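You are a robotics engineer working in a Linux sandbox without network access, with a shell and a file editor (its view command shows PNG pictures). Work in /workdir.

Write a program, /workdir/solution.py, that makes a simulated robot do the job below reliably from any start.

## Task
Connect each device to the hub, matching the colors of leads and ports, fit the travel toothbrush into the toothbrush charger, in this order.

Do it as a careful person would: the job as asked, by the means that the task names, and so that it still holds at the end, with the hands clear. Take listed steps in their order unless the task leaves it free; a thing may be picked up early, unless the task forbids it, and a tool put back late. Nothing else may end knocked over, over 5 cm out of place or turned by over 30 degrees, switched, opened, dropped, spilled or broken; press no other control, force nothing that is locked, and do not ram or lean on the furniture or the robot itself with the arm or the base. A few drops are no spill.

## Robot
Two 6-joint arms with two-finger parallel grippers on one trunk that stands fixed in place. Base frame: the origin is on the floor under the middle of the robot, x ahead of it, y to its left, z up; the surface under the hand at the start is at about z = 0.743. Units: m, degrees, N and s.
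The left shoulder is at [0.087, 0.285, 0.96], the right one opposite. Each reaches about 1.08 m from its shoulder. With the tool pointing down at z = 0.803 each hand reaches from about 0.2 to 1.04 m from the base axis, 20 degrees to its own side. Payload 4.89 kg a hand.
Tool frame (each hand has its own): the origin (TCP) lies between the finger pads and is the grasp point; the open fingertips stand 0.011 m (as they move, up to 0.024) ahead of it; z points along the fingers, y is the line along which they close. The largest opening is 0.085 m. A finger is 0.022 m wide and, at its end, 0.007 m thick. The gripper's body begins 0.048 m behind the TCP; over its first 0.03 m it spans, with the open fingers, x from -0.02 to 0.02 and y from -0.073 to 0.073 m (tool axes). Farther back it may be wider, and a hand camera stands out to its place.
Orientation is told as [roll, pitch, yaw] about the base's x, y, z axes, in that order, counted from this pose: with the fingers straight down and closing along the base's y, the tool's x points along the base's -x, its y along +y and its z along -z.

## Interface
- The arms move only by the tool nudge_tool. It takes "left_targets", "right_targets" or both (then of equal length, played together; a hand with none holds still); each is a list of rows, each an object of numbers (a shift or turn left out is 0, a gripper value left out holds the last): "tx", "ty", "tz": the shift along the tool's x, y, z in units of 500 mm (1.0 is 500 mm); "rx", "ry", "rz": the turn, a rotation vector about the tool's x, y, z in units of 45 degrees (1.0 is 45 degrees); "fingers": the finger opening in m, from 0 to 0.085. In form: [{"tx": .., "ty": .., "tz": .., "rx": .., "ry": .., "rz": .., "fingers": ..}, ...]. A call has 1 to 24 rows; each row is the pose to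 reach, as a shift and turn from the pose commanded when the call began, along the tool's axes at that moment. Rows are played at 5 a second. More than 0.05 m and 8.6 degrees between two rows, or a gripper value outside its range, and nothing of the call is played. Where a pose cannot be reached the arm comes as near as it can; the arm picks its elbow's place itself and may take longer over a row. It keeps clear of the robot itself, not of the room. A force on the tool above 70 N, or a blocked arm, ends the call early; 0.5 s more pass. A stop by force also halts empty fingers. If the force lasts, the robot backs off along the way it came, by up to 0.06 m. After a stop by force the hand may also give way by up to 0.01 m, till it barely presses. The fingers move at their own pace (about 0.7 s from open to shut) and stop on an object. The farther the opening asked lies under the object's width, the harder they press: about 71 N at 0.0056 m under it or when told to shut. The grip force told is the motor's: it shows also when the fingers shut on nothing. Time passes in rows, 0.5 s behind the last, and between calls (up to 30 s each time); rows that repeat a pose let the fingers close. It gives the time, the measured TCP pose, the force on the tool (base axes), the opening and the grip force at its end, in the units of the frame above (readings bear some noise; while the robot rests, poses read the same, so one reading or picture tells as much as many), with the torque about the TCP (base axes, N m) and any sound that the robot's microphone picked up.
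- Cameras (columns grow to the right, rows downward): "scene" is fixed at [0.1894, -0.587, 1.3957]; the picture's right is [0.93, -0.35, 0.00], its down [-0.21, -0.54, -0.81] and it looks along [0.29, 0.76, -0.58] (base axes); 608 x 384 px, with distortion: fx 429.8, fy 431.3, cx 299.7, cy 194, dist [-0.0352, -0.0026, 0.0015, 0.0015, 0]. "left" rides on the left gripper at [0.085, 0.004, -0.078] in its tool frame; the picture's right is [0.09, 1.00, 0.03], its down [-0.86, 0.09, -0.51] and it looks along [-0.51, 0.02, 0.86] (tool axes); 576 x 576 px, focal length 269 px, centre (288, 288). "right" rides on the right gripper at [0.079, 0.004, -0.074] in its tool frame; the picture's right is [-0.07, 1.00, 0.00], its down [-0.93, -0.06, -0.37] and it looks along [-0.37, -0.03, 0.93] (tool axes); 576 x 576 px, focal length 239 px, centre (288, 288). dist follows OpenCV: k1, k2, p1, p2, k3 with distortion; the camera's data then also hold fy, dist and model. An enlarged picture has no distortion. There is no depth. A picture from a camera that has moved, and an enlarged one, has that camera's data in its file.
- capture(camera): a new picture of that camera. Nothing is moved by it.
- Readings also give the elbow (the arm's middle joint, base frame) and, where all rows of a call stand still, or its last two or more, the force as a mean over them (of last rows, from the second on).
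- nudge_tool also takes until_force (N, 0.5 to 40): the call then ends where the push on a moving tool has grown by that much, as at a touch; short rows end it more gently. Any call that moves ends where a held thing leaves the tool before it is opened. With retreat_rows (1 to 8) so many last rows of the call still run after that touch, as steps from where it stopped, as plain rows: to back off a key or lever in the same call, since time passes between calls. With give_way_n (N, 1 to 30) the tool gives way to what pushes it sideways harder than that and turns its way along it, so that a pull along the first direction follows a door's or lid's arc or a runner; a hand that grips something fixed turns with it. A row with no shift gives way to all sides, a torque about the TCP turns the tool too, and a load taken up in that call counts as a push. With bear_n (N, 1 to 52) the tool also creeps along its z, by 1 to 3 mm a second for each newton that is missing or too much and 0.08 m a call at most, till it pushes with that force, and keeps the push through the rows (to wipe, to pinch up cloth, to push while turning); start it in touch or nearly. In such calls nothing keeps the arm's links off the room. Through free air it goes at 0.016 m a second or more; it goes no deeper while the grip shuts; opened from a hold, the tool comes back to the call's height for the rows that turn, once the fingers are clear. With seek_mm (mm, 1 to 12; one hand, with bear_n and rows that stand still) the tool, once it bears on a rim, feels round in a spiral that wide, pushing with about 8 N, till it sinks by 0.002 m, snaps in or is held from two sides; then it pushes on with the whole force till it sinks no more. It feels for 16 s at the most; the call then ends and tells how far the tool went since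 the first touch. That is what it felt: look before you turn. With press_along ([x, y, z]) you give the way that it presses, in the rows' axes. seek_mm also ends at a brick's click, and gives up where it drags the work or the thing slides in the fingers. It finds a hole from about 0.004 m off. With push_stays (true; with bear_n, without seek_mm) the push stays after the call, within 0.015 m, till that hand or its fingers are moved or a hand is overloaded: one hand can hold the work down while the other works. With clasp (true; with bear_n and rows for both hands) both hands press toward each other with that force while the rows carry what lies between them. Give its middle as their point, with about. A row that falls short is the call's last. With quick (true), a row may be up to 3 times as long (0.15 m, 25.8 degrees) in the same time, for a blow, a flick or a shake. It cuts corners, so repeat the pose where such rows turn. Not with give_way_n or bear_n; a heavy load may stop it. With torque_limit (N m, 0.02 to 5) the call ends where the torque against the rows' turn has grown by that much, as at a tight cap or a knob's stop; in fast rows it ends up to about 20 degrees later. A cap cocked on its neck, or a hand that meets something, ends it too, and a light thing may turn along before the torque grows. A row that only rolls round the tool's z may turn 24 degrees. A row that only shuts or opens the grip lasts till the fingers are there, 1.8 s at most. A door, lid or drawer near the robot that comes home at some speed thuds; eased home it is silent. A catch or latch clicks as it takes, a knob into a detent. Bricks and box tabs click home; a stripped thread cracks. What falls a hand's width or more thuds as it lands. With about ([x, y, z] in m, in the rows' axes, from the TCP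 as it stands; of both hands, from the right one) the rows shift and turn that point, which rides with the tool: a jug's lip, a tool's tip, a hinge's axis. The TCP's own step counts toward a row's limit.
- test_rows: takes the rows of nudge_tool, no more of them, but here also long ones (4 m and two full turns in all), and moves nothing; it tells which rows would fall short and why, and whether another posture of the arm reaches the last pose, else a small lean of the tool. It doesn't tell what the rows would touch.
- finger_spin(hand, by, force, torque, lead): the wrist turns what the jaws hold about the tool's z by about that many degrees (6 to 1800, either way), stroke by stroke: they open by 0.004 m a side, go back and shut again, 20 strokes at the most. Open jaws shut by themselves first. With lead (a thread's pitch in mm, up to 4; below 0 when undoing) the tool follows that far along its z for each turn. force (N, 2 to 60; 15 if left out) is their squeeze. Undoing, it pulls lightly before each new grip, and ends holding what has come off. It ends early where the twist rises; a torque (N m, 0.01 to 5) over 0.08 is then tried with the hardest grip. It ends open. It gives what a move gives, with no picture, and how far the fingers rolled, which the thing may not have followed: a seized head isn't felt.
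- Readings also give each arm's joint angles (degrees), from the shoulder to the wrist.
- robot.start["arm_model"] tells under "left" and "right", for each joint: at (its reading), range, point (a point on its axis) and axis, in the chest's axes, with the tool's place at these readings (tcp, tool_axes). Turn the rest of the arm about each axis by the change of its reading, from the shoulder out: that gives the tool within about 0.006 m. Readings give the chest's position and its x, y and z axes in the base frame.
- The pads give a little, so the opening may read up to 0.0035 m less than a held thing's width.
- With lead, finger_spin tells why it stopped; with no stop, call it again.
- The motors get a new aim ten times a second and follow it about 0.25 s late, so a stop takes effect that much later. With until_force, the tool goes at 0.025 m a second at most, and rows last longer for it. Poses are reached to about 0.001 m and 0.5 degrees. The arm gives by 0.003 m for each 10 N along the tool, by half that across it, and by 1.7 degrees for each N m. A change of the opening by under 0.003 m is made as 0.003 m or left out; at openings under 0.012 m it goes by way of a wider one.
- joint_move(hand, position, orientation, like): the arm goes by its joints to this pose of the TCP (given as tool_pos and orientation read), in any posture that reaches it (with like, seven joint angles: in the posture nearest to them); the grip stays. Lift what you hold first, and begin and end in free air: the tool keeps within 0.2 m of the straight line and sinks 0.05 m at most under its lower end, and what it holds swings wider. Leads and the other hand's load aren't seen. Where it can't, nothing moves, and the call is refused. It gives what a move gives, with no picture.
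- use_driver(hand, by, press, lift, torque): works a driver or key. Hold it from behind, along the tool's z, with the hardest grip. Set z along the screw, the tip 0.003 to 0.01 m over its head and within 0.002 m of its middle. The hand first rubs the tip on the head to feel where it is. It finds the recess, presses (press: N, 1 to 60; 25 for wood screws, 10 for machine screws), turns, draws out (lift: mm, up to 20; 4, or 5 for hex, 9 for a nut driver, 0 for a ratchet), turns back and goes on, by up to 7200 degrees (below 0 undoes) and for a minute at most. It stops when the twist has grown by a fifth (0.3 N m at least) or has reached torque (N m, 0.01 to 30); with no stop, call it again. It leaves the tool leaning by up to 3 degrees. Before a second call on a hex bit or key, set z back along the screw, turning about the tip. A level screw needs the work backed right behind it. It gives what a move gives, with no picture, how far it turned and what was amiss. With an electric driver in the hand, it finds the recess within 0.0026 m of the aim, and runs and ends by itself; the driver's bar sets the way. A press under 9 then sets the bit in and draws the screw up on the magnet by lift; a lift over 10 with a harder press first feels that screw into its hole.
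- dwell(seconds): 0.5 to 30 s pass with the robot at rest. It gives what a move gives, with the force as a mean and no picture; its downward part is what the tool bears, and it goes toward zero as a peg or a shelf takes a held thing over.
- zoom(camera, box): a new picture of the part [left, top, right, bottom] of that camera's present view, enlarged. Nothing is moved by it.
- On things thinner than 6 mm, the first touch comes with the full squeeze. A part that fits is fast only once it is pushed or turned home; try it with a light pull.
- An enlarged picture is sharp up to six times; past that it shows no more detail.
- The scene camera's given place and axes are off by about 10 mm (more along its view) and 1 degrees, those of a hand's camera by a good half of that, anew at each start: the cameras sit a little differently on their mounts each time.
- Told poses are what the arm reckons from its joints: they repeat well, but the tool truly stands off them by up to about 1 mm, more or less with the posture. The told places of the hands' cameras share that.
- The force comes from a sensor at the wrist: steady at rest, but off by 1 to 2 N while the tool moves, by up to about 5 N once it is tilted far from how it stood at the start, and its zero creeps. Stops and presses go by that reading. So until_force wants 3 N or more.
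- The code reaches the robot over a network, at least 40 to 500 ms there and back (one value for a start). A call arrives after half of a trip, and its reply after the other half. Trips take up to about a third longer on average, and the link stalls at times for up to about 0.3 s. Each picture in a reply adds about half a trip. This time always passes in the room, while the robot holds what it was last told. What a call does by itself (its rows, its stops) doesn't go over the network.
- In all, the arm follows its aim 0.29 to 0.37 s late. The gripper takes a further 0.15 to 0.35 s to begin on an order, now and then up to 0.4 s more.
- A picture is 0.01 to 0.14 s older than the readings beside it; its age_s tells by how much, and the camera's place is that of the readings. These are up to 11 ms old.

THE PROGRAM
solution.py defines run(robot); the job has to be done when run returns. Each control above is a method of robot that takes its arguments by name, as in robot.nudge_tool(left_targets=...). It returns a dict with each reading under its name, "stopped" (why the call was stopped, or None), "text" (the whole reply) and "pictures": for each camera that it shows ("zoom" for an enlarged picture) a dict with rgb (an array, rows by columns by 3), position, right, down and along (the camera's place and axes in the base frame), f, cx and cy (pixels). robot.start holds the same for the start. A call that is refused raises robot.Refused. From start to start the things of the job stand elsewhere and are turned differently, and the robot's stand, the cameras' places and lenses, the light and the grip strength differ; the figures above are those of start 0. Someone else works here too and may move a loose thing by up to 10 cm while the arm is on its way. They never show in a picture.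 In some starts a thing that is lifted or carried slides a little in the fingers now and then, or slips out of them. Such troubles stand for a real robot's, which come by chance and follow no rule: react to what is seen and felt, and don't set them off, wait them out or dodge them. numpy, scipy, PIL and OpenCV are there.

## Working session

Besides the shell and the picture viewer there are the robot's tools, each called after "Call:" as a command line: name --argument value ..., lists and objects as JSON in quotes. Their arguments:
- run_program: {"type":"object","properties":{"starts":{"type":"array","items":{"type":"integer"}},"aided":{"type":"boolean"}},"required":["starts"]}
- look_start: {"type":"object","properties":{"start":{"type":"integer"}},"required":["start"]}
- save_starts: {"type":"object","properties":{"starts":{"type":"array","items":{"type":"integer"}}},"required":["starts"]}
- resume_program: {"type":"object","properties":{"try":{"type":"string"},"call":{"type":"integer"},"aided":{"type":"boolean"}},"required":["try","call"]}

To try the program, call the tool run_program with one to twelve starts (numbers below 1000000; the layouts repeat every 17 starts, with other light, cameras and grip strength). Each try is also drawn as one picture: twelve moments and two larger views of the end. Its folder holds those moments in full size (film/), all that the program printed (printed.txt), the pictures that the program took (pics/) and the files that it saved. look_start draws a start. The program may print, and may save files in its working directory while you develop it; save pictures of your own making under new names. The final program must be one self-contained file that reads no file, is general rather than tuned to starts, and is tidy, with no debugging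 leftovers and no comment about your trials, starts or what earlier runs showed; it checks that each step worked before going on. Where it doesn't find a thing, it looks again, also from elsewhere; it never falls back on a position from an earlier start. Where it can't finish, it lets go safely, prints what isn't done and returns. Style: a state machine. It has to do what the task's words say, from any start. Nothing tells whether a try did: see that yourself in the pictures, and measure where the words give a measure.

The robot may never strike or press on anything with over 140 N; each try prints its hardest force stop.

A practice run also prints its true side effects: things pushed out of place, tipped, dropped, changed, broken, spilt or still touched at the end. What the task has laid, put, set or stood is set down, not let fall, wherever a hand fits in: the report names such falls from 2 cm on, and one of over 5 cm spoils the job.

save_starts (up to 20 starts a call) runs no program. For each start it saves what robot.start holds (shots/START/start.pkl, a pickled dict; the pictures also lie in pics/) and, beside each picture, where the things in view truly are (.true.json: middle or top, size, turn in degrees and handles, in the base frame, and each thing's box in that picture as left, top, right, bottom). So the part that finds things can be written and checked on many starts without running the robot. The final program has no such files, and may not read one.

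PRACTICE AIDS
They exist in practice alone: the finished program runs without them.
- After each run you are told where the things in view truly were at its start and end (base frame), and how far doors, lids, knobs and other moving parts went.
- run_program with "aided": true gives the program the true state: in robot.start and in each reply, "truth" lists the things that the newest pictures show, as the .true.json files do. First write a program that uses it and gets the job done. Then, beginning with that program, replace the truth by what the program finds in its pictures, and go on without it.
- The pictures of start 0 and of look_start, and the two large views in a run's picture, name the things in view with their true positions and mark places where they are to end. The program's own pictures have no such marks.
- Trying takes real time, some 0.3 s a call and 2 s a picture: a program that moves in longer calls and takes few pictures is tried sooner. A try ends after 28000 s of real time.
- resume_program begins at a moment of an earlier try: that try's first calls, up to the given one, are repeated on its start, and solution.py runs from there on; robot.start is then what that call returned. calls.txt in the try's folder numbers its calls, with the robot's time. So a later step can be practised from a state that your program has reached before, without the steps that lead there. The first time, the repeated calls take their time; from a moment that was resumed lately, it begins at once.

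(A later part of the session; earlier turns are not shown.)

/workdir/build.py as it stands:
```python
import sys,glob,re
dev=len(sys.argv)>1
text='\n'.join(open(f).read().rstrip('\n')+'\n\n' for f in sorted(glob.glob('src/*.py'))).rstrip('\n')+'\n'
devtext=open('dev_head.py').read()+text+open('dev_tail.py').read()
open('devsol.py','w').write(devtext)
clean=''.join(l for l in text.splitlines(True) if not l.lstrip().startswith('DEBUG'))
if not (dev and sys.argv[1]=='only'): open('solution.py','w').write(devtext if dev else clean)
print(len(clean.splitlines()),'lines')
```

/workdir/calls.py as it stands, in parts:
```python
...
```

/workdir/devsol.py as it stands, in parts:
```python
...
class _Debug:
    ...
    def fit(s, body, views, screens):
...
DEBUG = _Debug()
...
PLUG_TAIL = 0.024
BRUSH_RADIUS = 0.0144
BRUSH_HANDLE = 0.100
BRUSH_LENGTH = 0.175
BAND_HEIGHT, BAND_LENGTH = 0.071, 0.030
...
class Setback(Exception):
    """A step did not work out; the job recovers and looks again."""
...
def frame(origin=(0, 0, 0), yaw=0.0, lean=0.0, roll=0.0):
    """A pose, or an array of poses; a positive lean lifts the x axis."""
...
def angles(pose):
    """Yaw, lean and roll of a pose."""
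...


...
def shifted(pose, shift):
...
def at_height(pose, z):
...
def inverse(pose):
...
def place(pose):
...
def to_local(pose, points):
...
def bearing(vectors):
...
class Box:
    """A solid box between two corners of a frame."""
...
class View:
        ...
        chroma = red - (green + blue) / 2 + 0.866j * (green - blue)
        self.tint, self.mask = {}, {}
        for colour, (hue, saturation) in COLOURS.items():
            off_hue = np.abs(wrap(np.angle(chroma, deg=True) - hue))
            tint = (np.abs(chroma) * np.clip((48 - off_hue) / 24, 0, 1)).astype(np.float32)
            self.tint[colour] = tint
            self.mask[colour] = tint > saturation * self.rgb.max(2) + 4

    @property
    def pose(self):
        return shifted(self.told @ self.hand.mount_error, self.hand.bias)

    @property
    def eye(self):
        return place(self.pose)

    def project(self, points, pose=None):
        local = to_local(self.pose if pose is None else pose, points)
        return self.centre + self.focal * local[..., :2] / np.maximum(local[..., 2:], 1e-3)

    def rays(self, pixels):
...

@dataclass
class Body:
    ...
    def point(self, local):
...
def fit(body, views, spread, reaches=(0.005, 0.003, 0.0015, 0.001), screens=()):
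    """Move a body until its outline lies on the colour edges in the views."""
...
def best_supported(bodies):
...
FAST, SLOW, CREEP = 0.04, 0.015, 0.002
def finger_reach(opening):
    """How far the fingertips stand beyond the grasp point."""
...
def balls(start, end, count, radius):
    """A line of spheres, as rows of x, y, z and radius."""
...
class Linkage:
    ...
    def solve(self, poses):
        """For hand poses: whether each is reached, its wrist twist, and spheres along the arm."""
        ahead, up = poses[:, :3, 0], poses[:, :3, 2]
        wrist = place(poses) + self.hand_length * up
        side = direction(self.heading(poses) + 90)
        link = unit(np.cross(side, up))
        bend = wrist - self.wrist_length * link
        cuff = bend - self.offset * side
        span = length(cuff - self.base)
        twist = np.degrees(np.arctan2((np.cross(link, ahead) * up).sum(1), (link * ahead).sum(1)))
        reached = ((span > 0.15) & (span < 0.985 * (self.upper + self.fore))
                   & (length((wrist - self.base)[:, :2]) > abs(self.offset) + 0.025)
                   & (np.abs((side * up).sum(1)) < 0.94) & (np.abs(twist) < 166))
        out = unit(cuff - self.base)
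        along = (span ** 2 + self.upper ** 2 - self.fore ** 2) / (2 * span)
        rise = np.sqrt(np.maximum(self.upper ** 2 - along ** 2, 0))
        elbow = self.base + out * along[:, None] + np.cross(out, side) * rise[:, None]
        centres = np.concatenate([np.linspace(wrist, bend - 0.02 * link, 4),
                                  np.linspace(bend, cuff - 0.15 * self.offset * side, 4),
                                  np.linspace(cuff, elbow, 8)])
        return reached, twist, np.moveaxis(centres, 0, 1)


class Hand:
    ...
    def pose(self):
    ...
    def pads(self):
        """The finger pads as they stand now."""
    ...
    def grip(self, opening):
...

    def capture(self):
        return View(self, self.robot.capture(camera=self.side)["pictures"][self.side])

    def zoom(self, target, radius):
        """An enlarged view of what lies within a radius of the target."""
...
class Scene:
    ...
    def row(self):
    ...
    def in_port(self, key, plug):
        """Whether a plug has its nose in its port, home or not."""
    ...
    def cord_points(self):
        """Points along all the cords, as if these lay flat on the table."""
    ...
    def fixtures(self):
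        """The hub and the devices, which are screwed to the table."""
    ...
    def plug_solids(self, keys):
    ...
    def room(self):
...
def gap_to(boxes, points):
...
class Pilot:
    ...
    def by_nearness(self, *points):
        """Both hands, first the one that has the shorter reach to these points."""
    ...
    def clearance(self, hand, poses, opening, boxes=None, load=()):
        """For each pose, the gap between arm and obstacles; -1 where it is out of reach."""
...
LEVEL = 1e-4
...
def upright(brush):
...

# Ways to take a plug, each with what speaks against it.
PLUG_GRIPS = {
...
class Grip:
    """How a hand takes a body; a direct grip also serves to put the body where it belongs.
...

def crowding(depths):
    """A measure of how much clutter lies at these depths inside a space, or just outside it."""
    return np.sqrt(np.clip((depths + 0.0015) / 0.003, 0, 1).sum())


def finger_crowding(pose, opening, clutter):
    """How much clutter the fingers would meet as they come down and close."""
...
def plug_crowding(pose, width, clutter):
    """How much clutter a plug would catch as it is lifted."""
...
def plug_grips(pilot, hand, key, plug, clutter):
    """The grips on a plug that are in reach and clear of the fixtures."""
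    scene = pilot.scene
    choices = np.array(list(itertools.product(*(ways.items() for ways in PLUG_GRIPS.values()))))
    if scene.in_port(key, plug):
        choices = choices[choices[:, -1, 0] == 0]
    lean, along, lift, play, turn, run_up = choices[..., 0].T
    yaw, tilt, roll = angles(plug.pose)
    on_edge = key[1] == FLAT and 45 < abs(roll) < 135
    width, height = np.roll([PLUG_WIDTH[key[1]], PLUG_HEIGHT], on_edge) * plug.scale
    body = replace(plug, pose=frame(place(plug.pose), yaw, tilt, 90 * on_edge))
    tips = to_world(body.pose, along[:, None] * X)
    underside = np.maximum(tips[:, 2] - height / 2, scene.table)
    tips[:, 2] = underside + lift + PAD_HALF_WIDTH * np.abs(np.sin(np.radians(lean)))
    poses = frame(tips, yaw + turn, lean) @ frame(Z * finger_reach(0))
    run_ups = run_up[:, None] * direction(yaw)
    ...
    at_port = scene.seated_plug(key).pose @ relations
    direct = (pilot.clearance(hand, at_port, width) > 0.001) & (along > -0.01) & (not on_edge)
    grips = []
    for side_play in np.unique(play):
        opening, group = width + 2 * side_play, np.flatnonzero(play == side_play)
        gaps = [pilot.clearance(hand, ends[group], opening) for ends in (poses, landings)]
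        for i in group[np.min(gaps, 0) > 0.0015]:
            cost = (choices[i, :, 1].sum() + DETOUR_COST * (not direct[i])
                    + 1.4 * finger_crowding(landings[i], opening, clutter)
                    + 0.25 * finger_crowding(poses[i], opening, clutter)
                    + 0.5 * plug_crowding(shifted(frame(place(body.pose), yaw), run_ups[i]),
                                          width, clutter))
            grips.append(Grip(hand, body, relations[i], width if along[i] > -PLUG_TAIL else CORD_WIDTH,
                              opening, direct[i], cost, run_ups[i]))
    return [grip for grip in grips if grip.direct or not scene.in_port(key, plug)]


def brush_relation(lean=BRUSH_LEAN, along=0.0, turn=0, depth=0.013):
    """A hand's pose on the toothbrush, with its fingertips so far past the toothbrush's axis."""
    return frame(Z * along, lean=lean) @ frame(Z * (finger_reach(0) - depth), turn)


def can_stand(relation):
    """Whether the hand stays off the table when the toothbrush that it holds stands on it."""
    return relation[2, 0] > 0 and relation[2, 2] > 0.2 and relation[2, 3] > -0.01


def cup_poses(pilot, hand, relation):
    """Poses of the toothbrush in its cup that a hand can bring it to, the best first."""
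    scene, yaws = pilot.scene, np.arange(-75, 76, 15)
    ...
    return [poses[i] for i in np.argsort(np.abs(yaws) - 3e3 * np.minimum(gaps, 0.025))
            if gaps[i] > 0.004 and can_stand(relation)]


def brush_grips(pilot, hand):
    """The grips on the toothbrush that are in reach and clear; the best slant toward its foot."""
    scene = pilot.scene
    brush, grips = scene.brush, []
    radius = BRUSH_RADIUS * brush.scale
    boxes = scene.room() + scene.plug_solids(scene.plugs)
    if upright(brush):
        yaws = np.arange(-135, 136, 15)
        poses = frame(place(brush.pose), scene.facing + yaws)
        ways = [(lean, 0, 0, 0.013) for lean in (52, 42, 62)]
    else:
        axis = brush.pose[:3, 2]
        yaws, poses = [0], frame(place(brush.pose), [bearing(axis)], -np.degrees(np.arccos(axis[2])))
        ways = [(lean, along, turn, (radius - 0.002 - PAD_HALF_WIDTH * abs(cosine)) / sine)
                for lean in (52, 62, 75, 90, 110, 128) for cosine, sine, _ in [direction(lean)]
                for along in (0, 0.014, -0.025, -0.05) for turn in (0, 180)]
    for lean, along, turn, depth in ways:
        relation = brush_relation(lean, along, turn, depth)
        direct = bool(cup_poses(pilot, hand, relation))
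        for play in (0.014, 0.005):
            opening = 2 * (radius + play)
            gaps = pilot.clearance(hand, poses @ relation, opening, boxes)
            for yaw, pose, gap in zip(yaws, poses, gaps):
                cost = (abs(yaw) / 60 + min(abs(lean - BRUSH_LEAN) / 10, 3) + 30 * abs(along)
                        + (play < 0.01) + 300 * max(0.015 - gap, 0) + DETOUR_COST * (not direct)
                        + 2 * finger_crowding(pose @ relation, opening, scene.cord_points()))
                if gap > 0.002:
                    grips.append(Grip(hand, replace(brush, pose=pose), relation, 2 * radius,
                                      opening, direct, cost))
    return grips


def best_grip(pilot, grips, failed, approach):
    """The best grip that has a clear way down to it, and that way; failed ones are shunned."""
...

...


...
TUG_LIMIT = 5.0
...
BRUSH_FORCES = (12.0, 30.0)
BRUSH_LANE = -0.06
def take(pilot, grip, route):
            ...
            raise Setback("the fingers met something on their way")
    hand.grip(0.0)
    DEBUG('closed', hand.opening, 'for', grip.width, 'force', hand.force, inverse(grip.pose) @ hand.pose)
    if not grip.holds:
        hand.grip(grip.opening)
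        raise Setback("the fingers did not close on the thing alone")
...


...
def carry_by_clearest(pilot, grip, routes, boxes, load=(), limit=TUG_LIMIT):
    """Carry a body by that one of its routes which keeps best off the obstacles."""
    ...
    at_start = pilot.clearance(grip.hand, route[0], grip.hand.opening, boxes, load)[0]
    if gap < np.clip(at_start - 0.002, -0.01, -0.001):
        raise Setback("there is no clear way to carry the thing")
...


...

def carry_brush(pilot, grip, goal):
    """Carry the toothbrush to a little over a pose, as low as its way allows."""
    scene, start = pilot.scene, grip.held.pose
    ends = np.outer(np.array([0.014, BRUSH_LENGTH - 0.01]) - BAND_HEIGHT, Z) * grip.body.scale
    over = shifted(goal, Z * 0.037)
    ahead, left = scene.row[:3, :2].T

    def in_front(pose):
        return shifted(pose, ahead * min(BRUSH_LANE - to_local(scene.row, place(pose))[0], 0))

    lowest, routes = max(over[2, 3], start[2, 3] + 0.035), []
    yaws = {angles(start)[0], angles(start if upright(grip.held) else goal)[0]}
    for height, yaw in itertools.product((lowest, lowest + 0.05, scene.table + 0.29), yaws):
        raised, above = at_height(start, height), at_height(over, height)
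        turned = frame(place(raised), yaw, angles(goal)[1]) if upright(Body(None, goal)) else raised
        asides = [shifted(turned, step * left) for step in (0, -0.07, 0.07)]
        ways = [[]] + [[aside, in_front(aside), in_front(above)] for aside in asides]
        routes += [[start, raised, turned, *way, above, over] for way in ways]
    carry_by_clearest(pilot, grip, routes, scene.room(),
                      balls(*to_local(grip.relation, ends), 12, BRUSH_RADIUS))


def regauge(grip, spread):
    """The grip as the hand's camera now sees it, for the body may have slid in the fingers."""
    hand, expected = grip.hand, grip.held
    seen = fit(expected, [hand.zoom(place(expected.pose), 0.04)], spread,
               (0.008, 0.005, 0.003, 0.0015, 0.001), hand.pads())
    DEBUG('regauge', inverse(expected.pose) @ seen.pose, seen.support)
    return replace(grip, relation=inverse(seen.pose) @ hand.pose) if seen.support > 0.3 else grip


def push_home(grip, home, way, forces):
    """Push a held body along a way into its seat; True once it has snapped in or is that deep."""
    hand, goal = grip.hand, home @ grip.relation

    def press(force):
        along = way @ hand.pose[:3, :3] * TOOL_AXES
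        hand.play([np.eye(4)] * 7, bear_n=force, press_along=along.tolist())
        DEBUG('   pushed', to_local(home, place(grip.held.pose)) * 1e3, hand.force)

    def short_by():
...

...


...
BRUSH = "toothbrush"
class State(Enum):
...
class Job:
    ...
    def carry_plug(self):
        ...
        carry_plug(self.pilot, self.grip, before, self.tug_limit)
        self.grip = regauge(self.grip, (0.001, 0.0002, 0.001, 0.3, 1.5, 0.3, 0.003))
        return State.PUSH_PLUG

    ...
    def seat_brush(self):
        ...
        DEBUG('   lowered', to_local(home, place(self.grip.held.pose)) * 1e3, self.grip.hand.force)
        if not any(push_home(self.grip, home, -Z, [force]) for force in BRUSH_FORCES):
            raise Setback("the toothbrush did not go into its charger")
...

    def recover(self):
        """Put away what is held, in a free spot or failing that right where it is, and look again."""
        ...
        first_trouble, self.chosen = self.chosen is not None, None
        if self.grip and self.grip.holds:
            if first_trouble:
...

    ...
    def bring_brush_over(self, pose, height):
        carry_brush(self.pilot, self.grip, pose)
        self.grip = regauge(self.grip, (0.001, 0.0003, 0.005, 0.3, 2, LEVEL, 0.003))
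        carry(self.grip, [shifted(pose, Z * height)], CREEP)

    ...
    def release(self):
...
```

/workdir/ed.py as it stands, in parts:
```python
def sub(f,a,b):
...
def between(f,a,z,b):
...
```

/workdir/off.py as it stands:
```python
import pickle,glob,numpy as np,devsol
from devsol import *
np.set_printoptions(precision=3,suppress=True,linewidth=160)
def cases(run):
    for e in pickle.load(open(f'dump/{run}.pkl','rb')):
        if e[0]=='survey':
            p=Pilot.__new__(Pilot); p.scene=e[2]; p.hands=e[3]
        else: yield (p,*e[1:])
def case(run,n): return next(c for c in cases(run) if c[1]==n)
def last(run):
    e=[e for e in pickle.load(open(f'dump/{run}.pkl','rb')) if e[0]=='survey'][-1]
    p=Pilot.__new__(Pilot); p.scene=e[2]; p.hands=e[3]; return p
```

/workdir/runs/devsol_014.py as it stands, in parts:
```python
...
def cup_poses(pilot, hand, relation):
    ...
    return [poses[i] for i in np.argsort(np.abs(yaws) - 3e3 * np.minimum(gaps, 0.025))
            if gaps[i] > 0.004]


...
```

View /workdir/v/t.png

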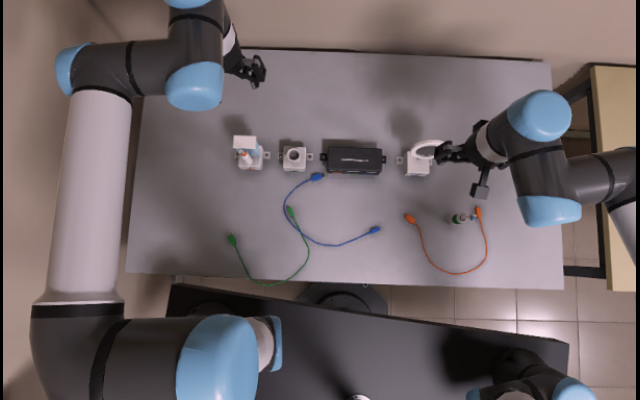

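```bash
cd /workdir && python3 calls.py 015_start23 282-285 326-330 | cut -c1-150; cat ed.py; (python3 dump.py 015_start23 > /dev/null 2>&1 &) ; python3 dump.py 015_start10
```

```text
282 {'right': 2} 729.2 [0.7632, -0.2392, 0.8207] [0.2, -51.9, 65.8] F [0.8, -0.9, -2.2] M [0.34, -0.04, 0.12] 0.0265 
283 {'right': 20, 'until': 5.0} 735.2 [0.7657, -0.2703, 0.9025] [-0.5, -52.4, 66.3] F [-0.2, -0.6, -1.6] M [0.3, -0.09, -0.02] 0.0139 heard: thud | st
284 {'right': 2} 737.1 [0.7657, -0.2704, 0.9025] [-0.5, -52.4, 66.3] F [-0.4, -1.0, -1.7] M [0.27, -0.09, -0.04] 0.0551 
285 {'right': 15, 'until': 8.0} 744.3 [0.7423, -0.3209, 1.0076] [-0.5, -52.4, 66.3] F [-0.4, -1.2, -2.2] M [0.34, -0.14, -0.03] 0.0551 
326 {'left_': 18, 'until': 5.0} 842.1 [0.748, -0.1854, 0.9523] [-0.2, -51.9, -82.3] F [1.3, -1.0, -3.9] M [-0.18, 0.0, -0.25] 0.0258 
327 {'left_': 18, 'until': 5.0} 853.0 [0.6583, 0.0461, 0.9516] [0.2, -52.0, -27.0] F [-2.5, -0.9, -2.2] M [0.11, -0.34, 0.11] 0.0258 
328 {'left_': 17, 'until': 5.0} 857.4 [0.6251, 0.1328, 0.9521] [-0.3, -52.1, -5.7] F [-3.8, -0.7, 0.6] M [0.15, -0.29, 0.04] 0.0 heard: thud | stopped
329 {'left_': 2} 859.6 [0.6251, 0.1328, 0.9521] [-0.3, -52.1, -5.7] F [-3.9, -0.8, 0.8] M [0.16, -0.28, 0.05] 0.0547 
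330 {'left_': 11, 'until': 8.0} 864.8 [0.5704, 0.1384, 1.0078] [-0.3, -52.1, -5.7] F [-3.7, -0.6, 0.5] M [0.13, -0.31, 0.03] 0.0547 
def sub(f,a,b):
    f=f if '/' in f or f.endswith('.py') else __import__('glob').glob(f'src/{f}_*.py')[0]
    s=open(f).read(); assert s.count(a)==1,(f,s.count(a),a); open(f,'w').write(s.replace(a,b))
def between(f,a,z,b):
    f=f if '/' in f or f.endswith('.py') else __import__('glob').glob(f'src/{f}_*.py')[0]
    s=open(f).read(); assert s.count(a)==1,(f,s.count(a),a); i=s.index(a); j=s.index(z,i+len(a)) if z else len(s); open(f,'w').write(s[:i]+b+s[j:])
PARK_BRUSH: the thing was held up on its way
PARK_BRUSH: the thing was held up on its way
015_start10 15 337
```

```bash
cd /workdir && cat > e.py <<'E'
from ed import *
sub('1','BRUSH_RADIUS = 0.0144\n','BRUSH_RADIUS = 0.0144\nNECK_RADIUS = 0.0045\n')
sub('3','(span > 0.15)','(span > 0.162)')
sub('3','''    def capture(self):''','''    def squeeze(self):
        """Shut the fingers; True if there is something between them."""
        self.grip(0.0)
        return self.opening > 0.0006

    def capture(self):''')
between('8','# Ways to take a plug','@dataclass','''# Ways to take a thing, each with what speaks against it.
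PLUG_GRIPS = {
    "lean": {25: 0, 15: 1, 35: 1.5, 5: 2, -5: 3, 45: 4, -20: 5},
    "place along it": {0: 0, -0.003: 0.5, 0.002: 1, -0.006: 2.5, 0.01: 3, -0.014: 3, -0.03: 4},
    "fingertips over its underside": {0.0015: 0, 0.0045: 2},
    "play at each side": {0.006: 0, 0.003: 1},
    "turn of the hand": {0: 0, 180: 2},
    "run-up that pushes cords aside": {0: 0, -0.018: 1.5, -0.034: 2, 0.02: 2, 0.036: 2.5},
}
BRUSH_GRIPS = {
    "lean": {52: 0, 42: 1, 62: 1, 75: 2.3, 90: 3, 110: 3, 128: 3},
    "place along it": {0: 0, 0.014: 0.8, -0.025: 0.8, -0.055: 1.5, 0.056: 2},
    "fingertips past its axis": {0.013: 0, 0.009: 0.4, 0.0055: 0.8, 0.002: 2},
    "play at each side": {0.014: 0, 0.005: 1},
    "turn of the hand": {0: 0, 180: 0},
}
CORD_WIDTH = 0.004
DETOUR_COST = 6


''')
between('8','''    @property
    def holds''','''    @property
    def held''','''    @property
    def fits(self):
        return -0.004 < self.hand.opening - self.width < 0.002

''')
sub('8','''def crowding(depths):''','''def combinations(ways):
    """Rows of one choice for each of the ways, with their summed cost last."""
    rows = np.array(list(itertools.product(*(choices.items() for choices in ways.values()))))
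    return np.c_[rows[..., 0], rows[..., 1].sum(1)]


def crowding(depths):''')
between('8','''    choices = np.array(list(itertools.product(*(ways.items() for ways in PLUG_GRIPS''','''    yaw, tilt, roll''','''    lean, along, lift, play, turn, run_up, costs = combinations(PLUG_GRIPS).T
''')
between('8','''    direct = (pilot.clearance(hand, at_port''','def can_stand','''    direct = (pilot.clearance(hand, at_port, width) > 0.001) & (along > -0.01) & (not on_edge)
    useful = direct & (run_up == 0) if scene.in_port(key, plug) else True
    widths = np.where(along > -PLUG_TAIL, width, CORD_WIDTH)
    level, grips = frame(place(body.pose), yaw), []
    for side_play in np.unique(play[useful]):
        opening, group = width + 2 * side_play, np.flatnonzero(useful & (play == side_play))
        gaps = [pilot.clearance(hand, ends[group], opening) for ends in (poses, landings)]
        for i in group[np.min(gaps, 0) > 0.0015]:
            cost = (costs[i] + DETOUR_COST * (not direct[i])
                    + 1.4 * finger_crowding(landings[i], opening, clutter)
                    + 0.25 * finger_crowding(poses[i], opening, clutter)
                    + 0.5 * plug_crowding(shifted(level, run_ups[i]), width, clutter))
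            grips.append(Grip(hand, body, relations[i], widths[i], opening, direct[i], cost,
                              run_ups[i]))
    return grips


def brush_relation(lean=52, along=0.0, depth=0.013, turn=0):
    """A hand's pose on the toothbrush, with its fingertips so far past the toothbrush's axis."""
    return frame(Z * along, lean=lean) @ frame(Z * (finger_reach(0) - depth), turn)


''')
sub('8','''            if gaps[i] > 0.004 and can_stand(relation)]''','''            if gaps[i] > 0.004]''')
between('8','def brush_grips','def best_grip','''def brush_grips(pilot, hand):
    """The grips on the toothbrush that are in reach and clear; the best slant toward its foot."""
    scene, brush = pilot.scene, pilot.scene.brush
    boxes, cords = scene.room() + scene.plug_solids(scene.plugs), scene.cord_points()
    table = [Box(scene.row, (-2, -2, -1), (2, 2, 0))]
    if upright(brush):
        spins, middle = np.arange(-135, 136, 15), frame(place(brush.pose), scene.facing)
    else:
        axis, spins = brush.pose[:3, 2], np.arange(-45, 46, 15)
        middle = frame(place(brush.pose), bearing(axis), -np.degrees(np.arccos(axis[2])))
    spun, grips = middle @ frame(yaw=spins), []
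    for lean, along, depth, play, turn, dislike in combinations(BRUSH_GRIPS):
        on_handle = along < BRUSH_HANDLE - BAND_HEIGHT
        width = 2 * (BRUSH_RADIUS if on_handle else NECK_RADIUS) * brush.scale
        relation, opening = brush_relation(lean, along * brush.scale, depth, turn), width + 2 * play
        poses = spun @ relation
        free = np.min([pilot.clearance(hand, poses, span, table) for span in (width, opening)], 0)
        if free.max() < 0.0025:
            continue
        gaps = pilot.clearance(hand, poses, opening, boxes)
        direct = on_handle and can_stand(relation) and bool(cup_poses(pilot, hand, relation))
        for i in np.flatnonzero((free > 0.0025) & (gaps > 0.002)):
            cost = (dislike + 2.2 * abs(spins[i]) / spins[-1] + DETOUR_COST * (not direct)
                    + 300 * max(0.015 - gaps[i], 0) + 2 * finger_crowding(poses[i], opening, cords))
            body = replace(brush, pose=spun[i])
            grips.append(Grip(hand, body, relation, width, opening, direct, cost))
    return grips


''')
sub('8','''    hand.grip(0.0)
    DEBUG('closed', hand.opening, 'for', grip.width, 'force', hand.force, inverse(grip.pose) @ hand.pose)
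    if not grip.holds:
''','''    if not (hand.squeeze() and grip.fits):
        DEBUG('closed', hand.opening, 'for', grip.width, 'force', hand.force, inverse(grip.pose) @ hand.pose)
''')
sub('8','''    if not grip.holds:
        raise Setback("the thing slipped''','''    if not (arrived and grip.fits or grip.hand.squeeze()):
        raise Setback("the thing slipped''')
sub('8','-0.01, -0.001)','-0.06, -0.001)')
between('8','def carry_brush','def push_home','''def carry_brush(pilot, grip, goal):
    """Carry the toothbrush to over a pose, as low as its way allows, with room for it to slide."""
    scene, start = pilot.scene, grip.held.pose
    ends = np.outer(np.array([0, BRUSH_LENGTH - 0.01]) - BAND_HEIGHT, Z) * grip.body.scale
    over = shifted(goal, Z * 0.05)
    ahead, left = scene.row[:3, :2].T

    def in_front(pose):
        return shifted(pose, ahead * min(BRUSH_LANE - to_local(scene.row, place(pose))[0], 0))

    lowest, routes = max(over[2, 3], start[2, 3] + 0.05), []
    for height in (lowest, lowest + 0.05, scene.table + 0.3):
        raised, above = at_height(start, height), at_height(over, height)
        tilted = frame(place(raised), bearing(start[:3, 1]) - 90, angles(goal)[1])
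        asides = [shifted(tilted, step * left) for step in (0, -0.07, 0.07)]
        ways = [[]] + [[aside, in_front(aside), in_front(above)] for aside in asides]
        routes += [[start, raised, tilted, *way, above, over] for way in ways]
    carry_by_clearest(pilot, grip, routes, scene.room(),
                      balls(*to_local(grip.relation, ends), 12, BRUSH_RADIUS))


def regauge(grip, spread, slides):
    """The grip as the hand's camera now sees it, for the body may have slid in the fingers."""
    hand, expected = grip.hand, grip.held
    view = hand.zoom(place(expected.pose), 0.04 + max(slides) / 2)
    seen = best_supported([
        fit(replace(expected, pose=shifted(expected.pose, -Z * slide)), [view], spread,
            (0.008, 0.005, 0.003, 0.0015, 0.001), hand.pads()) for slide in slides])
    DEBUG('regauge', inverse(expected.pose) @ seen.pose, seen.support)
    return replace(grip, relation=inverse(seen.pose) @ hand.pose) if seen.support > 0.3 else grip


def regauge_plug(grip):
    return regauge(grip, (0.001, 0.0002, 0.001, 0.3, 1.5, 0.3, 0.003), [0])


def regauge_brush(grip):
    return regauge(grip, (0.001, 0.0003, 0.005, 0.3, 2, LEVEL, 0.003), [0, 0.016, 0.032, 0.048])


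''')
sub('9','regauge(self.grip, (0.001, 0.0002, 0.001, 0.3, 1.5, 0.3, 0.003))','regauge_plug(self.grip)')
sub('9','regauge(self.grip, (0.001, 0.0003, 0.005, 0.3, 2, LEVEL, 0.003))','regauge_brush(self.grip)')
between('9','''        if not any(push_home(self.grip, home, -Z''','''    def recover''','''        for force in BRUSH_FORCES:
            if push_home(self.grip, home, -Z, [force]):
                self.release()
                return State.FIND_BRUSH
            self.grip = regauge_brush(self.grip)
        raise Setback("the toothbrush did not go into its charger")

''')
sub('9','self.grip and self.grip.holds','self.grip and self.grip.hand.squeeze()')
E
python3 e.py && python3 build.py only && cat > t7.py <<'E'
from off import *
import time
p=last('015_start23'); s=p.scene
def tryit(tag):
    t=time.time()
    G=[replace(g,cost=g.cost+2*r) for r,h in enumerate(p.by_nearness(place(s.brush.pose))) for g in brush_grips(p,h)]
    print(tag,len(G),round(time.time()-t,1),end=' ')
    try: g,_=best_grip(p,G,[],0.07); print('     hand',angles(g.pose))
    except Setback as e: print('NO GRIP')
tryit('23')
s.brush=replace(s.brush,pose=frame((0.7735,-0.2613,0.813))); tryit('upright')
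rng=np.random.default_rng(0); n=0
while n<14:
    P=s.row@frame((rng.uniform(-0.12,0.14),rng.uniform(-0.3,0.35),BRUSH_RADIUS*0.92),rng.uniform(-180,180),-90)
    b=replace(s.brush,pose=P); z=np.linspace(0.014,0.17,14)
    g=gap_to(s.fixtures()+s.plug_solids(s.plugs),b.point(np.outer(z-BAND_HEIGHT,Z)))-np.where(z<0.1,0.0125,0.004)
    if 0<g.min()<0.015: n+=1; s.brush=b; tryit((to_local(s.row,place(P))[:2].round(2).tolist(),int(bearing(P[:3,2]))))
E
python3 t7.py | cut -c1-200
```

```text
2068 linesTraceback (most recent call last):
  File "/workdir/t7.py", line 3, in <module>
    p=last('015_start23'); s=p.scene
  File "/workdir/off.py", line 11, in last
    e=[e for e in pickle.load(open(f'dump/{run}.pkl','rb')) if e[0]=='survey'][-1]
                              ~~~~^^^^^^^^^^^^^^^^^^^^^^^^
FileNotFoundError: [Errno 2] No such file or directory: 'dump/015_start23.pkl'
```

```bash
cd /workdir && while pgrep -f dump.py >/dev/null && [ ! -f dump/015_start23.pkl ]; do sleep 5; done; python3 t7.py | tr -d '\n' | sed 's/\]\([(u]\)/]\n\1/g; s/GRIP/GRIP\n/g' | cut -c1-200
```

```text
23 180 3.7 [0 0s] grip left [-14.6, 0.0, 63.1] ylr [0.0, 52.0, 0.0] open 0.03631 run 0 direct False cost 10.75 gap 0.00889     hand [-163.315  -38.016    0.   ]
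upright 3090 5.7 [0 0s] grip right [-8.7, 0.0, 6.8] ylr [0.0, 52.0, 0.0] open 0.05458 run 0 direct True cost 0.4889 gap 0.008622     hand [36.105 52.     0.   ]
([0.12, 0.23], -172) 160 2.7 [0 0s] grip left [-21.3, 0.0, 5.7] ylr [0.0, 75.0, 0.0] open 0.05458 run 0 direct True cost 6.053 gap 0.01159     hand [-176.876  -14.478  -15.504]
([-0.07, 0.31], -42) 459 3.6 [0 0s] grip left [-21.3, 0.0, 5.7] ylr [0.0, 75.0, 0.0] open 0.05458 run 0 direct True cost 5.178 gap 0.01159     hand [-38.488 -14.478  15.504]
([-0.01, 0.1], -175) 418 3.6 [0 0s] grip left [-14.6, 0.0, 24.3] ylr [0.0, 52.0, 0.0] open 0.03658 run 0 direct True cost 2.6 gap 0.0049     hand [-175.66  -38.      0.  ]
([0.1, 0.34], 170) 80 2.7 [0 0s] grip left [-14.6, 0.0, -11.4] ylr [0.0, -52.0, -180.0] open 0.05458 run 0 direct False cost 9.8 gap 0.0139     hand [ -9.299 -38.     -0.   ]
([-0.08, 0.33], 146) 469 3.2 [0 0s] grip left [-14.6, 0.0, 11.4] ylr [0.0, 52.0, 0.0] open 0.05458 run 0 direct True cost 0.8 gap 0.0139     hand [146.482 -38.      0.   ]
([0.09, 0.01], -90) 22 3.6 [0 0s] grip left [-18.5, 0.0, -50.8] ylr [0.0, 90.0, 0.0] open 0.03658 run 0 direct False cost 16.76 gap 0.002027     hand [-90.24   0.   -15.  ]
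([0.09, 0.3], -78) 54 3.4 [0 0s] grip left [-17.9, 0.0, 56.5] ylr [0.0, 75.0, 0.0] open 0.03631 run 0 direct False cost 12.15 gap 0.009747     hand [-78.088 -15.      0.   ]
([-0.05, 0.08], 25) 352 3.3 [0 0s] grip left [-17.3, 0.0, -9.5] ylr [0.0, 52.0, 0.0] open 0.03658 run 0 direct True cost 7.403 gap 0.0049     hand [ 25.578 -38.      0.   ]
([0.09, 0.06], -70) 160 3.6 [0 0s] grip left [-18.5, 0.0, -50.8] ylr [0.0, 90.0, 0.0] open 0.05458 run 0 direct False cost 12.03 gap 0.01134     hand [-70.063  -0.    -15.   ]
([0.13, -0.06], 25) 360 2.7 [0 0s] grip right [-14.5, 0.0, 3.9] ylr [0.0, 75.0, 0.0] open 0.05458 run 0 direct True cost 2.7 gap 0.0139     hand [ 25.046 -15.      0.   ]
([0.11, 0.03], -49) 334 3.4 [0 0s] grip left [-16.3, 0.0, 21.6] ylr [0.0, 62.0, 0.0] open 0.03658 run 0 direct True cost 4.495 gap 0.0049     hand [-49.948 -28.      0.   ]
([0.11, 0.23], 66) 229 2.9 [0 0s] grip left [-14.6, 0.0, 24.3] ylr [0.0, 52.0, 0.0] open 0.03658 run 0 direct True cost 3.084 gap 0.0049     hand [ 66.546 -38.      0.   ]
([0.02, -0.24], 179) 98 2.8 [0 0s] grip right [-14.6, 0.0, 63.1] ylr [180.0, -52.0, -0.0] open 0.03631 run 0 direct False cost 8.8 gap 0.009747     hand [-0.395 38.     0.   ]
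([0.14, 0.21], 0) 281 2.5 [0 0s] grip left [-14.6, 0.0, 11.4] ylr [0.0, 52.0, 0.0] open 0.05458 run 0 direct True cost 0.8 gap 0.0139     hand [  0.898 -38.      0.   ]
```

```bash
cd /workdir && cat > t8.py <<'E'
import json,glob,numpy as np,sys
for d in sorted(glob.glob(sys.argv[1])):
    try: recs=[json.loads(l) for l in open(d+'/rec.txt')]
    except: continue
    last={}; out=[]; first=None
    for i,(n,kw,r) in enumerate(recs):
        if first is None and min(r.get('left_grip_width',1),r.get('right_grip_width',1))<0.06: first=i
        for t in r.get('truth') or []:
            c=np.array(t.get('centre') or t.get('top'))
            if t['name'] in last and np.linalg.norm(c-last[t['name']])>0.01 and (first is None or (t['name']=='travel toothbrush' and min(r['left_grip_width'],r['right_grip_width'])>0.04 and not out)): out.append((i,t['name'],(c-last[t['name']]).round(3).tolist()))
            last[t['name']]=c
            if t['name']=='travel toothbrush' and 0.024<min(r.get('left_grip_width',1),r.get('right_grip_width',1))<0.032 and max(r['left_finger_force'],r['right_finger_force'])>10 and not out: out.append('held')
    if out and out[0]!='held': print(d,out)
E
python3 t8.py 'runs/01[1-5]_*'; grep -c "been moved" runs/01[1-5]_*/log.txt | grep -v ":0"
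cat >> dev_tail.py <<'E'
#INJECT
E
cat > inject.py <<'E'
_carry = carry
_state = {}
def carry(grip, poses, step=SLOW, limit=TUG_LIMIT):
    job = DEBUG.things['job']
    if not _state:
        rng = np.random.default_rng(int(job.scene.hub.pose[0, 3] * 1e5))
        _state.update(rng=rng, n=0, plugs=set(rng.choice(7, 2, replace=False)), brush=2)
    rng, drop = _state['rng'], False
    if step == SLOW and job.key == BRUSH and not job.scene.loose and _state['brush']:
        _state['brush'] -= 1; drop = True
    if step == SLOW and job.key != BRUSH:
        drop = _state['n'] in _state['plugs']; _state['n'] += 1
    if not drop: return _carry(grip, poses, step, limit)
    hand = grip.hand
    path = hand.path([hand.pose] + [p @ grip.relation for p in poses], step)
    path = path[:max(3, int(len(path) * rng.uniform(0.15, 1)))]
    for chunk in np.array_split(path, np.ceil(len(path) / 23)):
        if not hand.play(inverse(hand.pose) @ chunk, until_force=limit): break
    DEBUG('INJECT drop', job.key)
    hand.grip(grip.opening); hand.squeeze()
    raise Setback('injected drop')
E
sed -i "s|^devtext=.*|devtext=open('dev_head.py').read()+text+open('dev_tail.py').read()+(open('inject.py').read() if 'inject' in sys.argv else '')|" build.py; python3 build.py dev inject; cp devsol.py runs/devsol_016.py
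```

```text
2068 lines
```

Call:
run_program --starts '[23,10,18,25,28,29,31,32]' --aided true

```text
start 23: the program ran to its end; ended at 1315 s after 504 calls; force stops 0; side effects: none; picture: runs/016_start23/film.png
truly, at the start (base frame, m): green lead middle [0.363, 0.318, 0.75]; green flat plug middle [0.498, 0.395, 0.754], turned -90.0 degrees; green round plug middle [0.454, 0.193, 0.754], turned -111.0 degrees; orange lead middle [0.299, -0.14, 0.747]; orange flat plug middle [0.381, 0.016, 0.754], turned -54.0 degrees; orange round plug middle [0.421, -0.203, 0.754], turned -70.0 degrees; blue lead middle [0.36, -0.043, 0.751]; blue flat plug middle [0.43, 0.098, 0.754], turned -53.0 degrees; blue round plug middle [0.501, -0.143, 0.754], turned -86.0 degrees; travel toothbrush middle [0.766, -0.231, 0.829], turned -112.0 degrees; toothbrush charger top [0.613, 0.184, 0.793], turned -84.0 degrees
truly, at the end (base frame, m): green lead middle [0.488, 0.072, 0.761]; green flat plug middle [0.585, 0.005, 0.772], turned -85.0 degrees; green round plug middle [0.567, 0.178, 0.772], turned -83.0 degrees; orange lead middle [0.461, 0.165, 0.767]; orange flat plug middle [0.581, 0.051, 0.772], turned -84.0 degrees; orange round plug middle [0.553, 0.308, 0.772], turned -84.0 degrees; blue lead middle [0.484, -0.104, 0.757]; blue flat plug middle [0.59, -0.041, 0.772], turned -85.0 degrees; blue round plug middle [0.606, -0.179, 0.772], turned -84.0 degrees; travel toothbrush middle [0.614, 0.183, 0.874], turned 133.0 degrees; toothbrush charger top [0.613, 0.184, 0.793], turned -84.0 degrees
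CARRY_PLUG: injected drop
CARRY_PLUG: injected drop
SEAT_BRUSH: injected drop
CHECK_PORTS: the blue round plug has come out of its port
SEAT_BRUSH: injected drop

start 10: the program ran to its end; ended at 1369 s after 519 calls; force stops 0; side effects: none; picture: runs/016_start10/film.png
truly, at the start (base frame, m): green lead middle [0.408, 0.144, 0.74]; green flat plug middle [0.483, 0.272, 0.744], turned -91.0 degrees; green round plug middle [0.549, 0.084, 0.744], turned -58.0 degrees; orange lead middle [0.454, -0.311, 0.74]; orange flat plug middle [0.556, -0.211, 0.744], turned -77.0 degrees; orange round plug middle [0.583, -0.346, 0.744], turned -69.0 degrees; blue lead middle [0.431, -0.107, 0.74]; blue flat plug middle [0.511, -0.022, 0.744], turned -83.0 degrees; blue round plug middle [0.573, -0.099, 0.744], turned -61.0 degrees; travel toothbrush middle [0.572, -0.272, 0.824], turned -98.0 degrees; toothbrush charger top [0.668, 0.131, 0.785], turned -94.0 degrees
truly, at the end (base frame, m): green lead middle [0.539, -0.001, 0.748]; green flat plug middle [0.602, -0.039, 0.765], turned -94.0 degrees; green round plug middle [0.619, 0.135, 0.763], turned -94.0 degrees; orange lead middle [0.549, 0.106, 0.756]; orange flat plug middle [0.606, 0.014, 0.765], turned -95.0 degrees; orange round plug middle [0.628, 0.264, 0.763], turned -94.0 degrees; blue lead middle [0.476, -0.153, 0.747]; blue flat plug middle [0.598, -0.092, 0.765], turned -95.0 degrees; blue round plug middle [0.593, -0.224, 0.763], turned -94.0 degrees; travel toothbrush middle [0.668, 0.131, 0.871], turned 42.0 degrees; toothbrush charger top [0.668, 0.131, 0.785], turned -94.0 degrees
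CARRY_PLUG: injected drop
CARRY_PLUG: injected drop
SEAT_BRUSH: injected drop
PARK_BRUSH: injected drop
SEAT_BRUSH: there is no clear way to carry the thing
PARK_BRUSH: there is no clear way to carry the thing
SEAT_BRUSH: the thing was held up on its way

start 18: the program ran to its end; ended at 1858 s after 654 calls; force stops 0; side effects: none; picture: runs/016_start18/film.png
truly, at the start (base frame, m): green lead middle [0.328, 0.254, 0.735]; green flat plug middle [0.397, 0.356, 0.739], turned -65.0 degrees; green round plug middle [0.477, 0.229, 0.74], turned -85.0 degrees; orange lead middle [0.295, -0.272, 0.735]; orange flat plug middle [0.352, -0.129, 0.739], turned -43.0 degrees; orange round plug middle [0.442, -0.354, 0.74], turned -68.0 degrees; blue lead middle [0.36, -0.004, 0.735]; blue flat plug middle [0.287, 0.157, 0.739], turned -11.0 degrees; blue round plug middle [0.503, 0.044, 0.74], turned -14.0 degrees; travel toothbrush middle [0.562, -0.226, 0.821], turned -62.0 degrees; toothbrush charger top [0.583, 0.187, 0.782], turned -89.0 degrees
truly, at the end (base frame, m): green lead middle [0.453, 0.086, 0.742]; green flat plug middle [0.541, 0.012, 0.757], turned -90.0 degrees; green round plug middle [0.533, 0.186, 0.759], turned -88.0 degrees; orange lead middle [0.438, 0.173, 0.762]; orange flat plug middle [0.54, 0.058, 0.757], turned -89.0 degrees; orange round plug middle [0.53, 0.316, 0.76], turned -89.0 degrees; blue lead middle [0.426, -0.115, 0.742]; blue flat plug middle [0.542, -0.035, 0.757], turned -89.0 degrees; blue round plug middle [0.542, -0.174, 0.759], turned -89.0 degrees; travel toothbrush middle [0.583, 0.188, 0.87], turned -78.0 degrees; toothbrush charger top [0.583, 0.187, 0.782], turned -89.0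 degrees
CARRY_PLUG: injected drop
CARRY_PLUG: injected drop
PUSH_PLUG: the blue round plug did not go home
SEAT_BRUSH: injected drop
PICK_BRUSH: the thing has been moved
PARK_BRUSH: there is no clear way to carry the thing
PARK_BRUSH: there is no clear way to carry the thing
PARK_BRUSH: injected drop

start 25: the program ran to its end; ended at 1674 s after 658 calls; force stops 0; side effects: none; picture: runs/016_start25/film.png
truly, at the start (base frame, m): green lead middle [0.446, 0.149, 0.743]; green flat plug middle [0.57, 0.222, 0.746], turned -108.0 degrees; green round plug middle [0.548, 0.028, 0.746], turned -107.0 degrees; orange lead middle [0.319, -0.267, 0.737]; orange flat plug middle [0.353, -0.123, 0.746], turned -92.0 degrees; orange round plug middle [0.468, -0.417, 0.746], turned -128.0 degrees; blue lead middle [0.464, 0.037, 0.742]; blue flat plug middle [0.577, 0.124, 0.746], turned -105.0 degrees; blue round plug middle [0.562, -0.106, 0.746], turned -111.0 degrees; travel toothbrush middle [0.537, -0.35, 0.825], turned -104.0 degrees; toothbrush charger top [0.691, 0.102, 0.786], turned -95.0 degrees
truly, at the end (base frame, m): green lead middle [0.552, 0.049, 0.751]; green flat plug middle [0.631, -0.068, 0.764], turned -96.0 degrees; green round plug middle [0.643, 0.107, 0.764], turned -95.0 degrees; orange lead middle [0.544, 0.133, 0.751]; orange flat plug middle [0.635, -0.022, 0.764], turned -96.0 degrees; orange round plug middle [0.655, 0.236, 0.765], turned 85.0 degrees; blue lead middle [0.517, -0.141, 0.754]; blue flat plug middle [0.626, -0.113, 0.764], turned -99.0 degrees; blue round plug middle [0.613, -0.252, 0.765], turned -95.0 degrees; travel toothbrush middle [0.439, 0.169, 0.754], turned -123.0 degrees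; toothbrush charger top [0.691, 0.102, 0.786], turned -95.0 degrees
PICK_PLUG: the green flat plug is not where it was seen
PICK_PLUG: the green flat plug is not where it was seen
PICK_PLUG: the fingers did not close on the thing alone
PICK_PLUG: the fingers did not close on the thing alone
CARRY_PLUG: injected drop
PICK_PLUG: the green flat plug is not where it was seen
CARRY_PLUG: injected drop
CARRY_PLUG: the thing was held up on its way
PICK_PLUG: the fingers did not close on the thing alone
CARRY_PLUG: the thing slipped out of the fingers
SEAT_BRUSH: injected drop
SEAT_BRUSH: there is no clear way to carry the thing
PARK_BRUSH: there is no clear way to carry the thing
SEAT_BRUSH: there is no clear way to carry the thing
PARK_BRUSH: there is no clear way to carry the thing
Not done: the toothbrush is not in its charger.

start 28: the program ran to its end; ended at 1212 s after 456 calls; force stops 0; side effects: none; picture: runs/016_start28/film.png
truly, at the start (base frame, m): green lead middle [0.372, 0.306, 0.737]; green flat plug middle [0.51, 0.385, 0.741], turned -83.0 degrees; green round plug middle [0.462, 0.2, 0.741], turned -129.0 degrees; orange lead middle [0.319, -0.13, 0.737]; orange flat plug middle [0.45, -0.019, 0.741], turned -115.0 degrees; orange round plug middle [0.392, -0.252, 0.741], turned -61.0 degrees; blue lead middle [0.392, -0.007, 0.737]; blue flat plug middle [0.523, 0.113, 0.741], turned -54.0 degrees; blue round plug middle [0.486, -0.098, 0.741], turned -82.0 degrees; travel toothbrush middle [0.521, -0.324, 0.82], turned -94.0 degrees; toothbrush charger top [0.648, 0.145, 0.781], turned -94.0 degrees
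truly, at the end (base frame, m): green lead middle [0.511, 0.017, 0.75]; green flat plug middle [0.584, -0.026, 0.761], turned -95.0 degrees; green round plug middle [0.599, 0.148, 0.76], turned -93.0 degrees; orange lead middle [0.513, 0.119, 0.754]; orange flat plug middle [0.587, 0.025, 0.761], turned -94.0 degrees; orange round plug middle [0.609, 0.278, 0.76], turned -94.0 degrees; blue lead middle [0.479, -0.091, 0.745]; blue flat plug middle [0.58, -0.076, 0.761], turned -95.0 degrees; blue round plug middle [0.572, -0.21, 0.76], turned -95.0 degrees; travel toothbrush middle [0.649, 0.145, 0.867], turned -85.0 degrees; toothbrush charger top [0.648, 0.145, 0.781], turned -94.0 degrees
CARRY_PLUG: injected drop
CARRY_PLUG: injected drop
CARRY_PLUG: the thing was held up on its way
LAY_PLUG: the thing was held up on its way
SEAT_BRUSH: injected drop
PARK_BRUSH: injected drop

start 29: the program ran to its end; ended at 1623 s after 582 calls; force stops 0; side effects: none; picture: runs/016_start29/film.png
truly, at the start (base frame, m): green lead middle [0.411, 0.214, 0.752]; green flat plug middle [0.408, 0.375, 0.755], turned -28.0 degrees; green round plug middle [0.591, 0.183, 0.755], turned -76.0 degrees; orange lead middle [0.577, -0.145, 0.751]; orange flat plug middle [0.641, 0.021, 0.755], turned -48.0 degrees; orange round plug middle [0.714, -0.221, 0.755], turned -78.0 degrees; blue lead middle [0.399, 0.238, 0.751]; blue flat plug middle [0.551, 0.315, 0.755], turned -111.0 degrees; blue round plug middle [0.444, 0.073, 0.755], turned -108.0 degrees; travel toothbrush middle [0.644, -0.069, 0.839], turned -66.0 degrees; toothbrush charger top [0.671, 0.348, 0.798], turned -86.0 degrees
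truly, at the end (base frame, m): green lead middle [0.516, 0.239, 0.775]; green flat plug middle [0.636, 0.17, 0.774], turned -86.0 degrees; green round plug middle [0.62, 0.344, 0.775], turned -85.0 degrees; orange lead middle [0.52, 0.319, 0.766]; orange flat plug middle [0.633, 0.219, 0.774], turned 94.0 degrees; orange round plug middle [0.61, 0.474, 0.775], turned -85.0 degrees; blue lead middle [0.524, 0.058, 0.758]; blue flat plug middle [0.64, 0.122, 0.774], turned -87.0 degrees; blue round plug middle [0.648, -0.014, 0.775], turned -86.0 degrees; travel toothbrush middle [0.672, 0.349, 0.889], turned 84.0 degrees; toothbrush charger top [0.671, 0.348, 0.798], turned -86.0 degrees
CARRY_PLUG: injected drop
PICK_PLUG: the fingers did not close on the thing alone
PUSH_PLUG: the orange flat plug did not go home
CARRY_PLUG: injected drop
SEAT_BRUSH: injected drop
SEAT_BRUSH: injected drop
SEAT_BRUSH: there is no clear way to carry the thing

start 31: the program ran to its end; ended at 1861 s after 657 calls; force stops 0; side effects: none; picture: runs/016_start31/film.png
truly, at the start (base frame, m): green lead middle [0.268, 0.275, 0.744]; green flat plug middle [0.31, 0.419, 0.748], turned -56.0 degrees; green round plug middle [0.417, 0.262, 0.748], turned -56.0 degrees; orange lead middle [0.37, -0.234, 0.744]; orange flat plug middle [0.447, -0.087, 0.748], turned -34.0 degrees; orange round plug middle [0.498, -0.287, 0.748], turned -70.0 degrees; blue lead middle [0.397, 0.19, 0.745]; blue flat plug middle [0.53, 0.201, 0.748], turned -153.0 degrees; blue round plug middle [0.4, 0.009, 0.748], turned -147.0 degrees; travel toothbrush middle [0.46, -0.208, 0.824], turned -91.0 degrees; toothbrush charger top [0.572, 0.274, 0.787], turned -84.0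 degrees
truly, at the end (base frame, m): green lead middle [0.462, 0.225, 0.757]; green flat plug middle [0.543, 0.094, 0.767], turned -84.0 degrees; green round plug middle [0.526, 0.269, 0.766], turned -84.0 degrees; orange lead middle [0.42, 0.247, 0.757]; orange flat plug middle [0.537, 0.143, 0.767], turned 96.0 degrees; orange round plug middle [0.512, 0.398, 0.766], turned -83.0 degrees; blue lead middle [0.439, -0.028, 0.751]; blue flat plug middle [0.548, 0.046, 0.767], turned -85.0 degrees; blue round plug middle [0.565, -0.089, 0.766], turned -84.0 degrees; travel toothbrush middle [0.571, 0.273, 0.87], turned 112.0 degrees; toothbrush charger top [0.572, 0.274, 0.787], turned -84.0 degrees
CARRY_PLUG: injected drop
CARRY_PLUG: injected drop
PUSH_PLUG: the orange flat plug does not sit right in its port
SEAT_BRUSH: injected drop
SEAT_BRUSH: injected drop
SEAT_BRUSH: there is no clear way to carry the thing
PARK_BRUSH: there is no clear way to carry the thing
SEAT_BRUSH: there is no clear way to carry the thing
PARK_BRUSH: the thing was held up on its way
PARK_BRUSH: the thing slipped out of the fingers

start 32: the program ran to its end; ended at 1153 s after 442 calls; force stops 0; side effects: none; picture: runs/016_start32/film.png
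truly, at the start (base frame, m): green lead middle [0.487, 0.166, 0.749]; green flat plug middle [0.579, 0.249, 0.753], turned -74.0 degrees; green round plug middle [0.633, 0.102, 0.753], turned -84.0 degrees; orange lead middle [0.327, -0.197, 0.744]; orange flat plug middle [0.425, -0.132, 0.753], turned -125.0 degrees; orange round plug middle [0.452, -0.312, 0.753], turned -111.0 degrees; blue lead middle [0.458, 0.009, 0.75]; blue flat plug middle [0.525, 0.16, 0.753], turned -27.0 degrees; blue round plug middle [0.584, -0.025, 0.753], turned -87.0 degrees; travel toothbrush middle [0.617, -0.283, 0.835], turned -67.0 degrees; toothbrush charger top [0.689, 0.182, 0.795], turned -91.0 degrees
truly, at the end (base frame, m): green lead middle [0.545, 0.094, 0.757]; green flat plug middle [0.633, 0.008, 0.773], turned -91.0 degrees; green round plug middle [0.639, 0.183, 0.773], turned -90.0 degrees; orange lead middle [0.566, 0.145, 0.771]; orange flat plug middle [0.634, 0.06, 0.773], turned -92.0 degrees; orange round plug middle [0.642, 0.313, 0.773], turned -91.0 degrees; blue lead middle [0.534, -0.064, 0.757]; blue flat plug middle [0.632, -0.044, 0.773], turned -92.0 degrees; blue round plug middle [0.63, -0.177, 0.773], turned -92.0 degrees; travel toothbrush middle [0.689, 0.181, 0.883], turned 178.0 degrees; toothbrush charger top [0.689, 0.182, 0.795], turned -91.0 degrees
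CARRY_PLUG: injected drop
CARRY_PLUG: injected drop
SEAT_BRUSH: injected drop
PARK_BRUSH: injected drop
```

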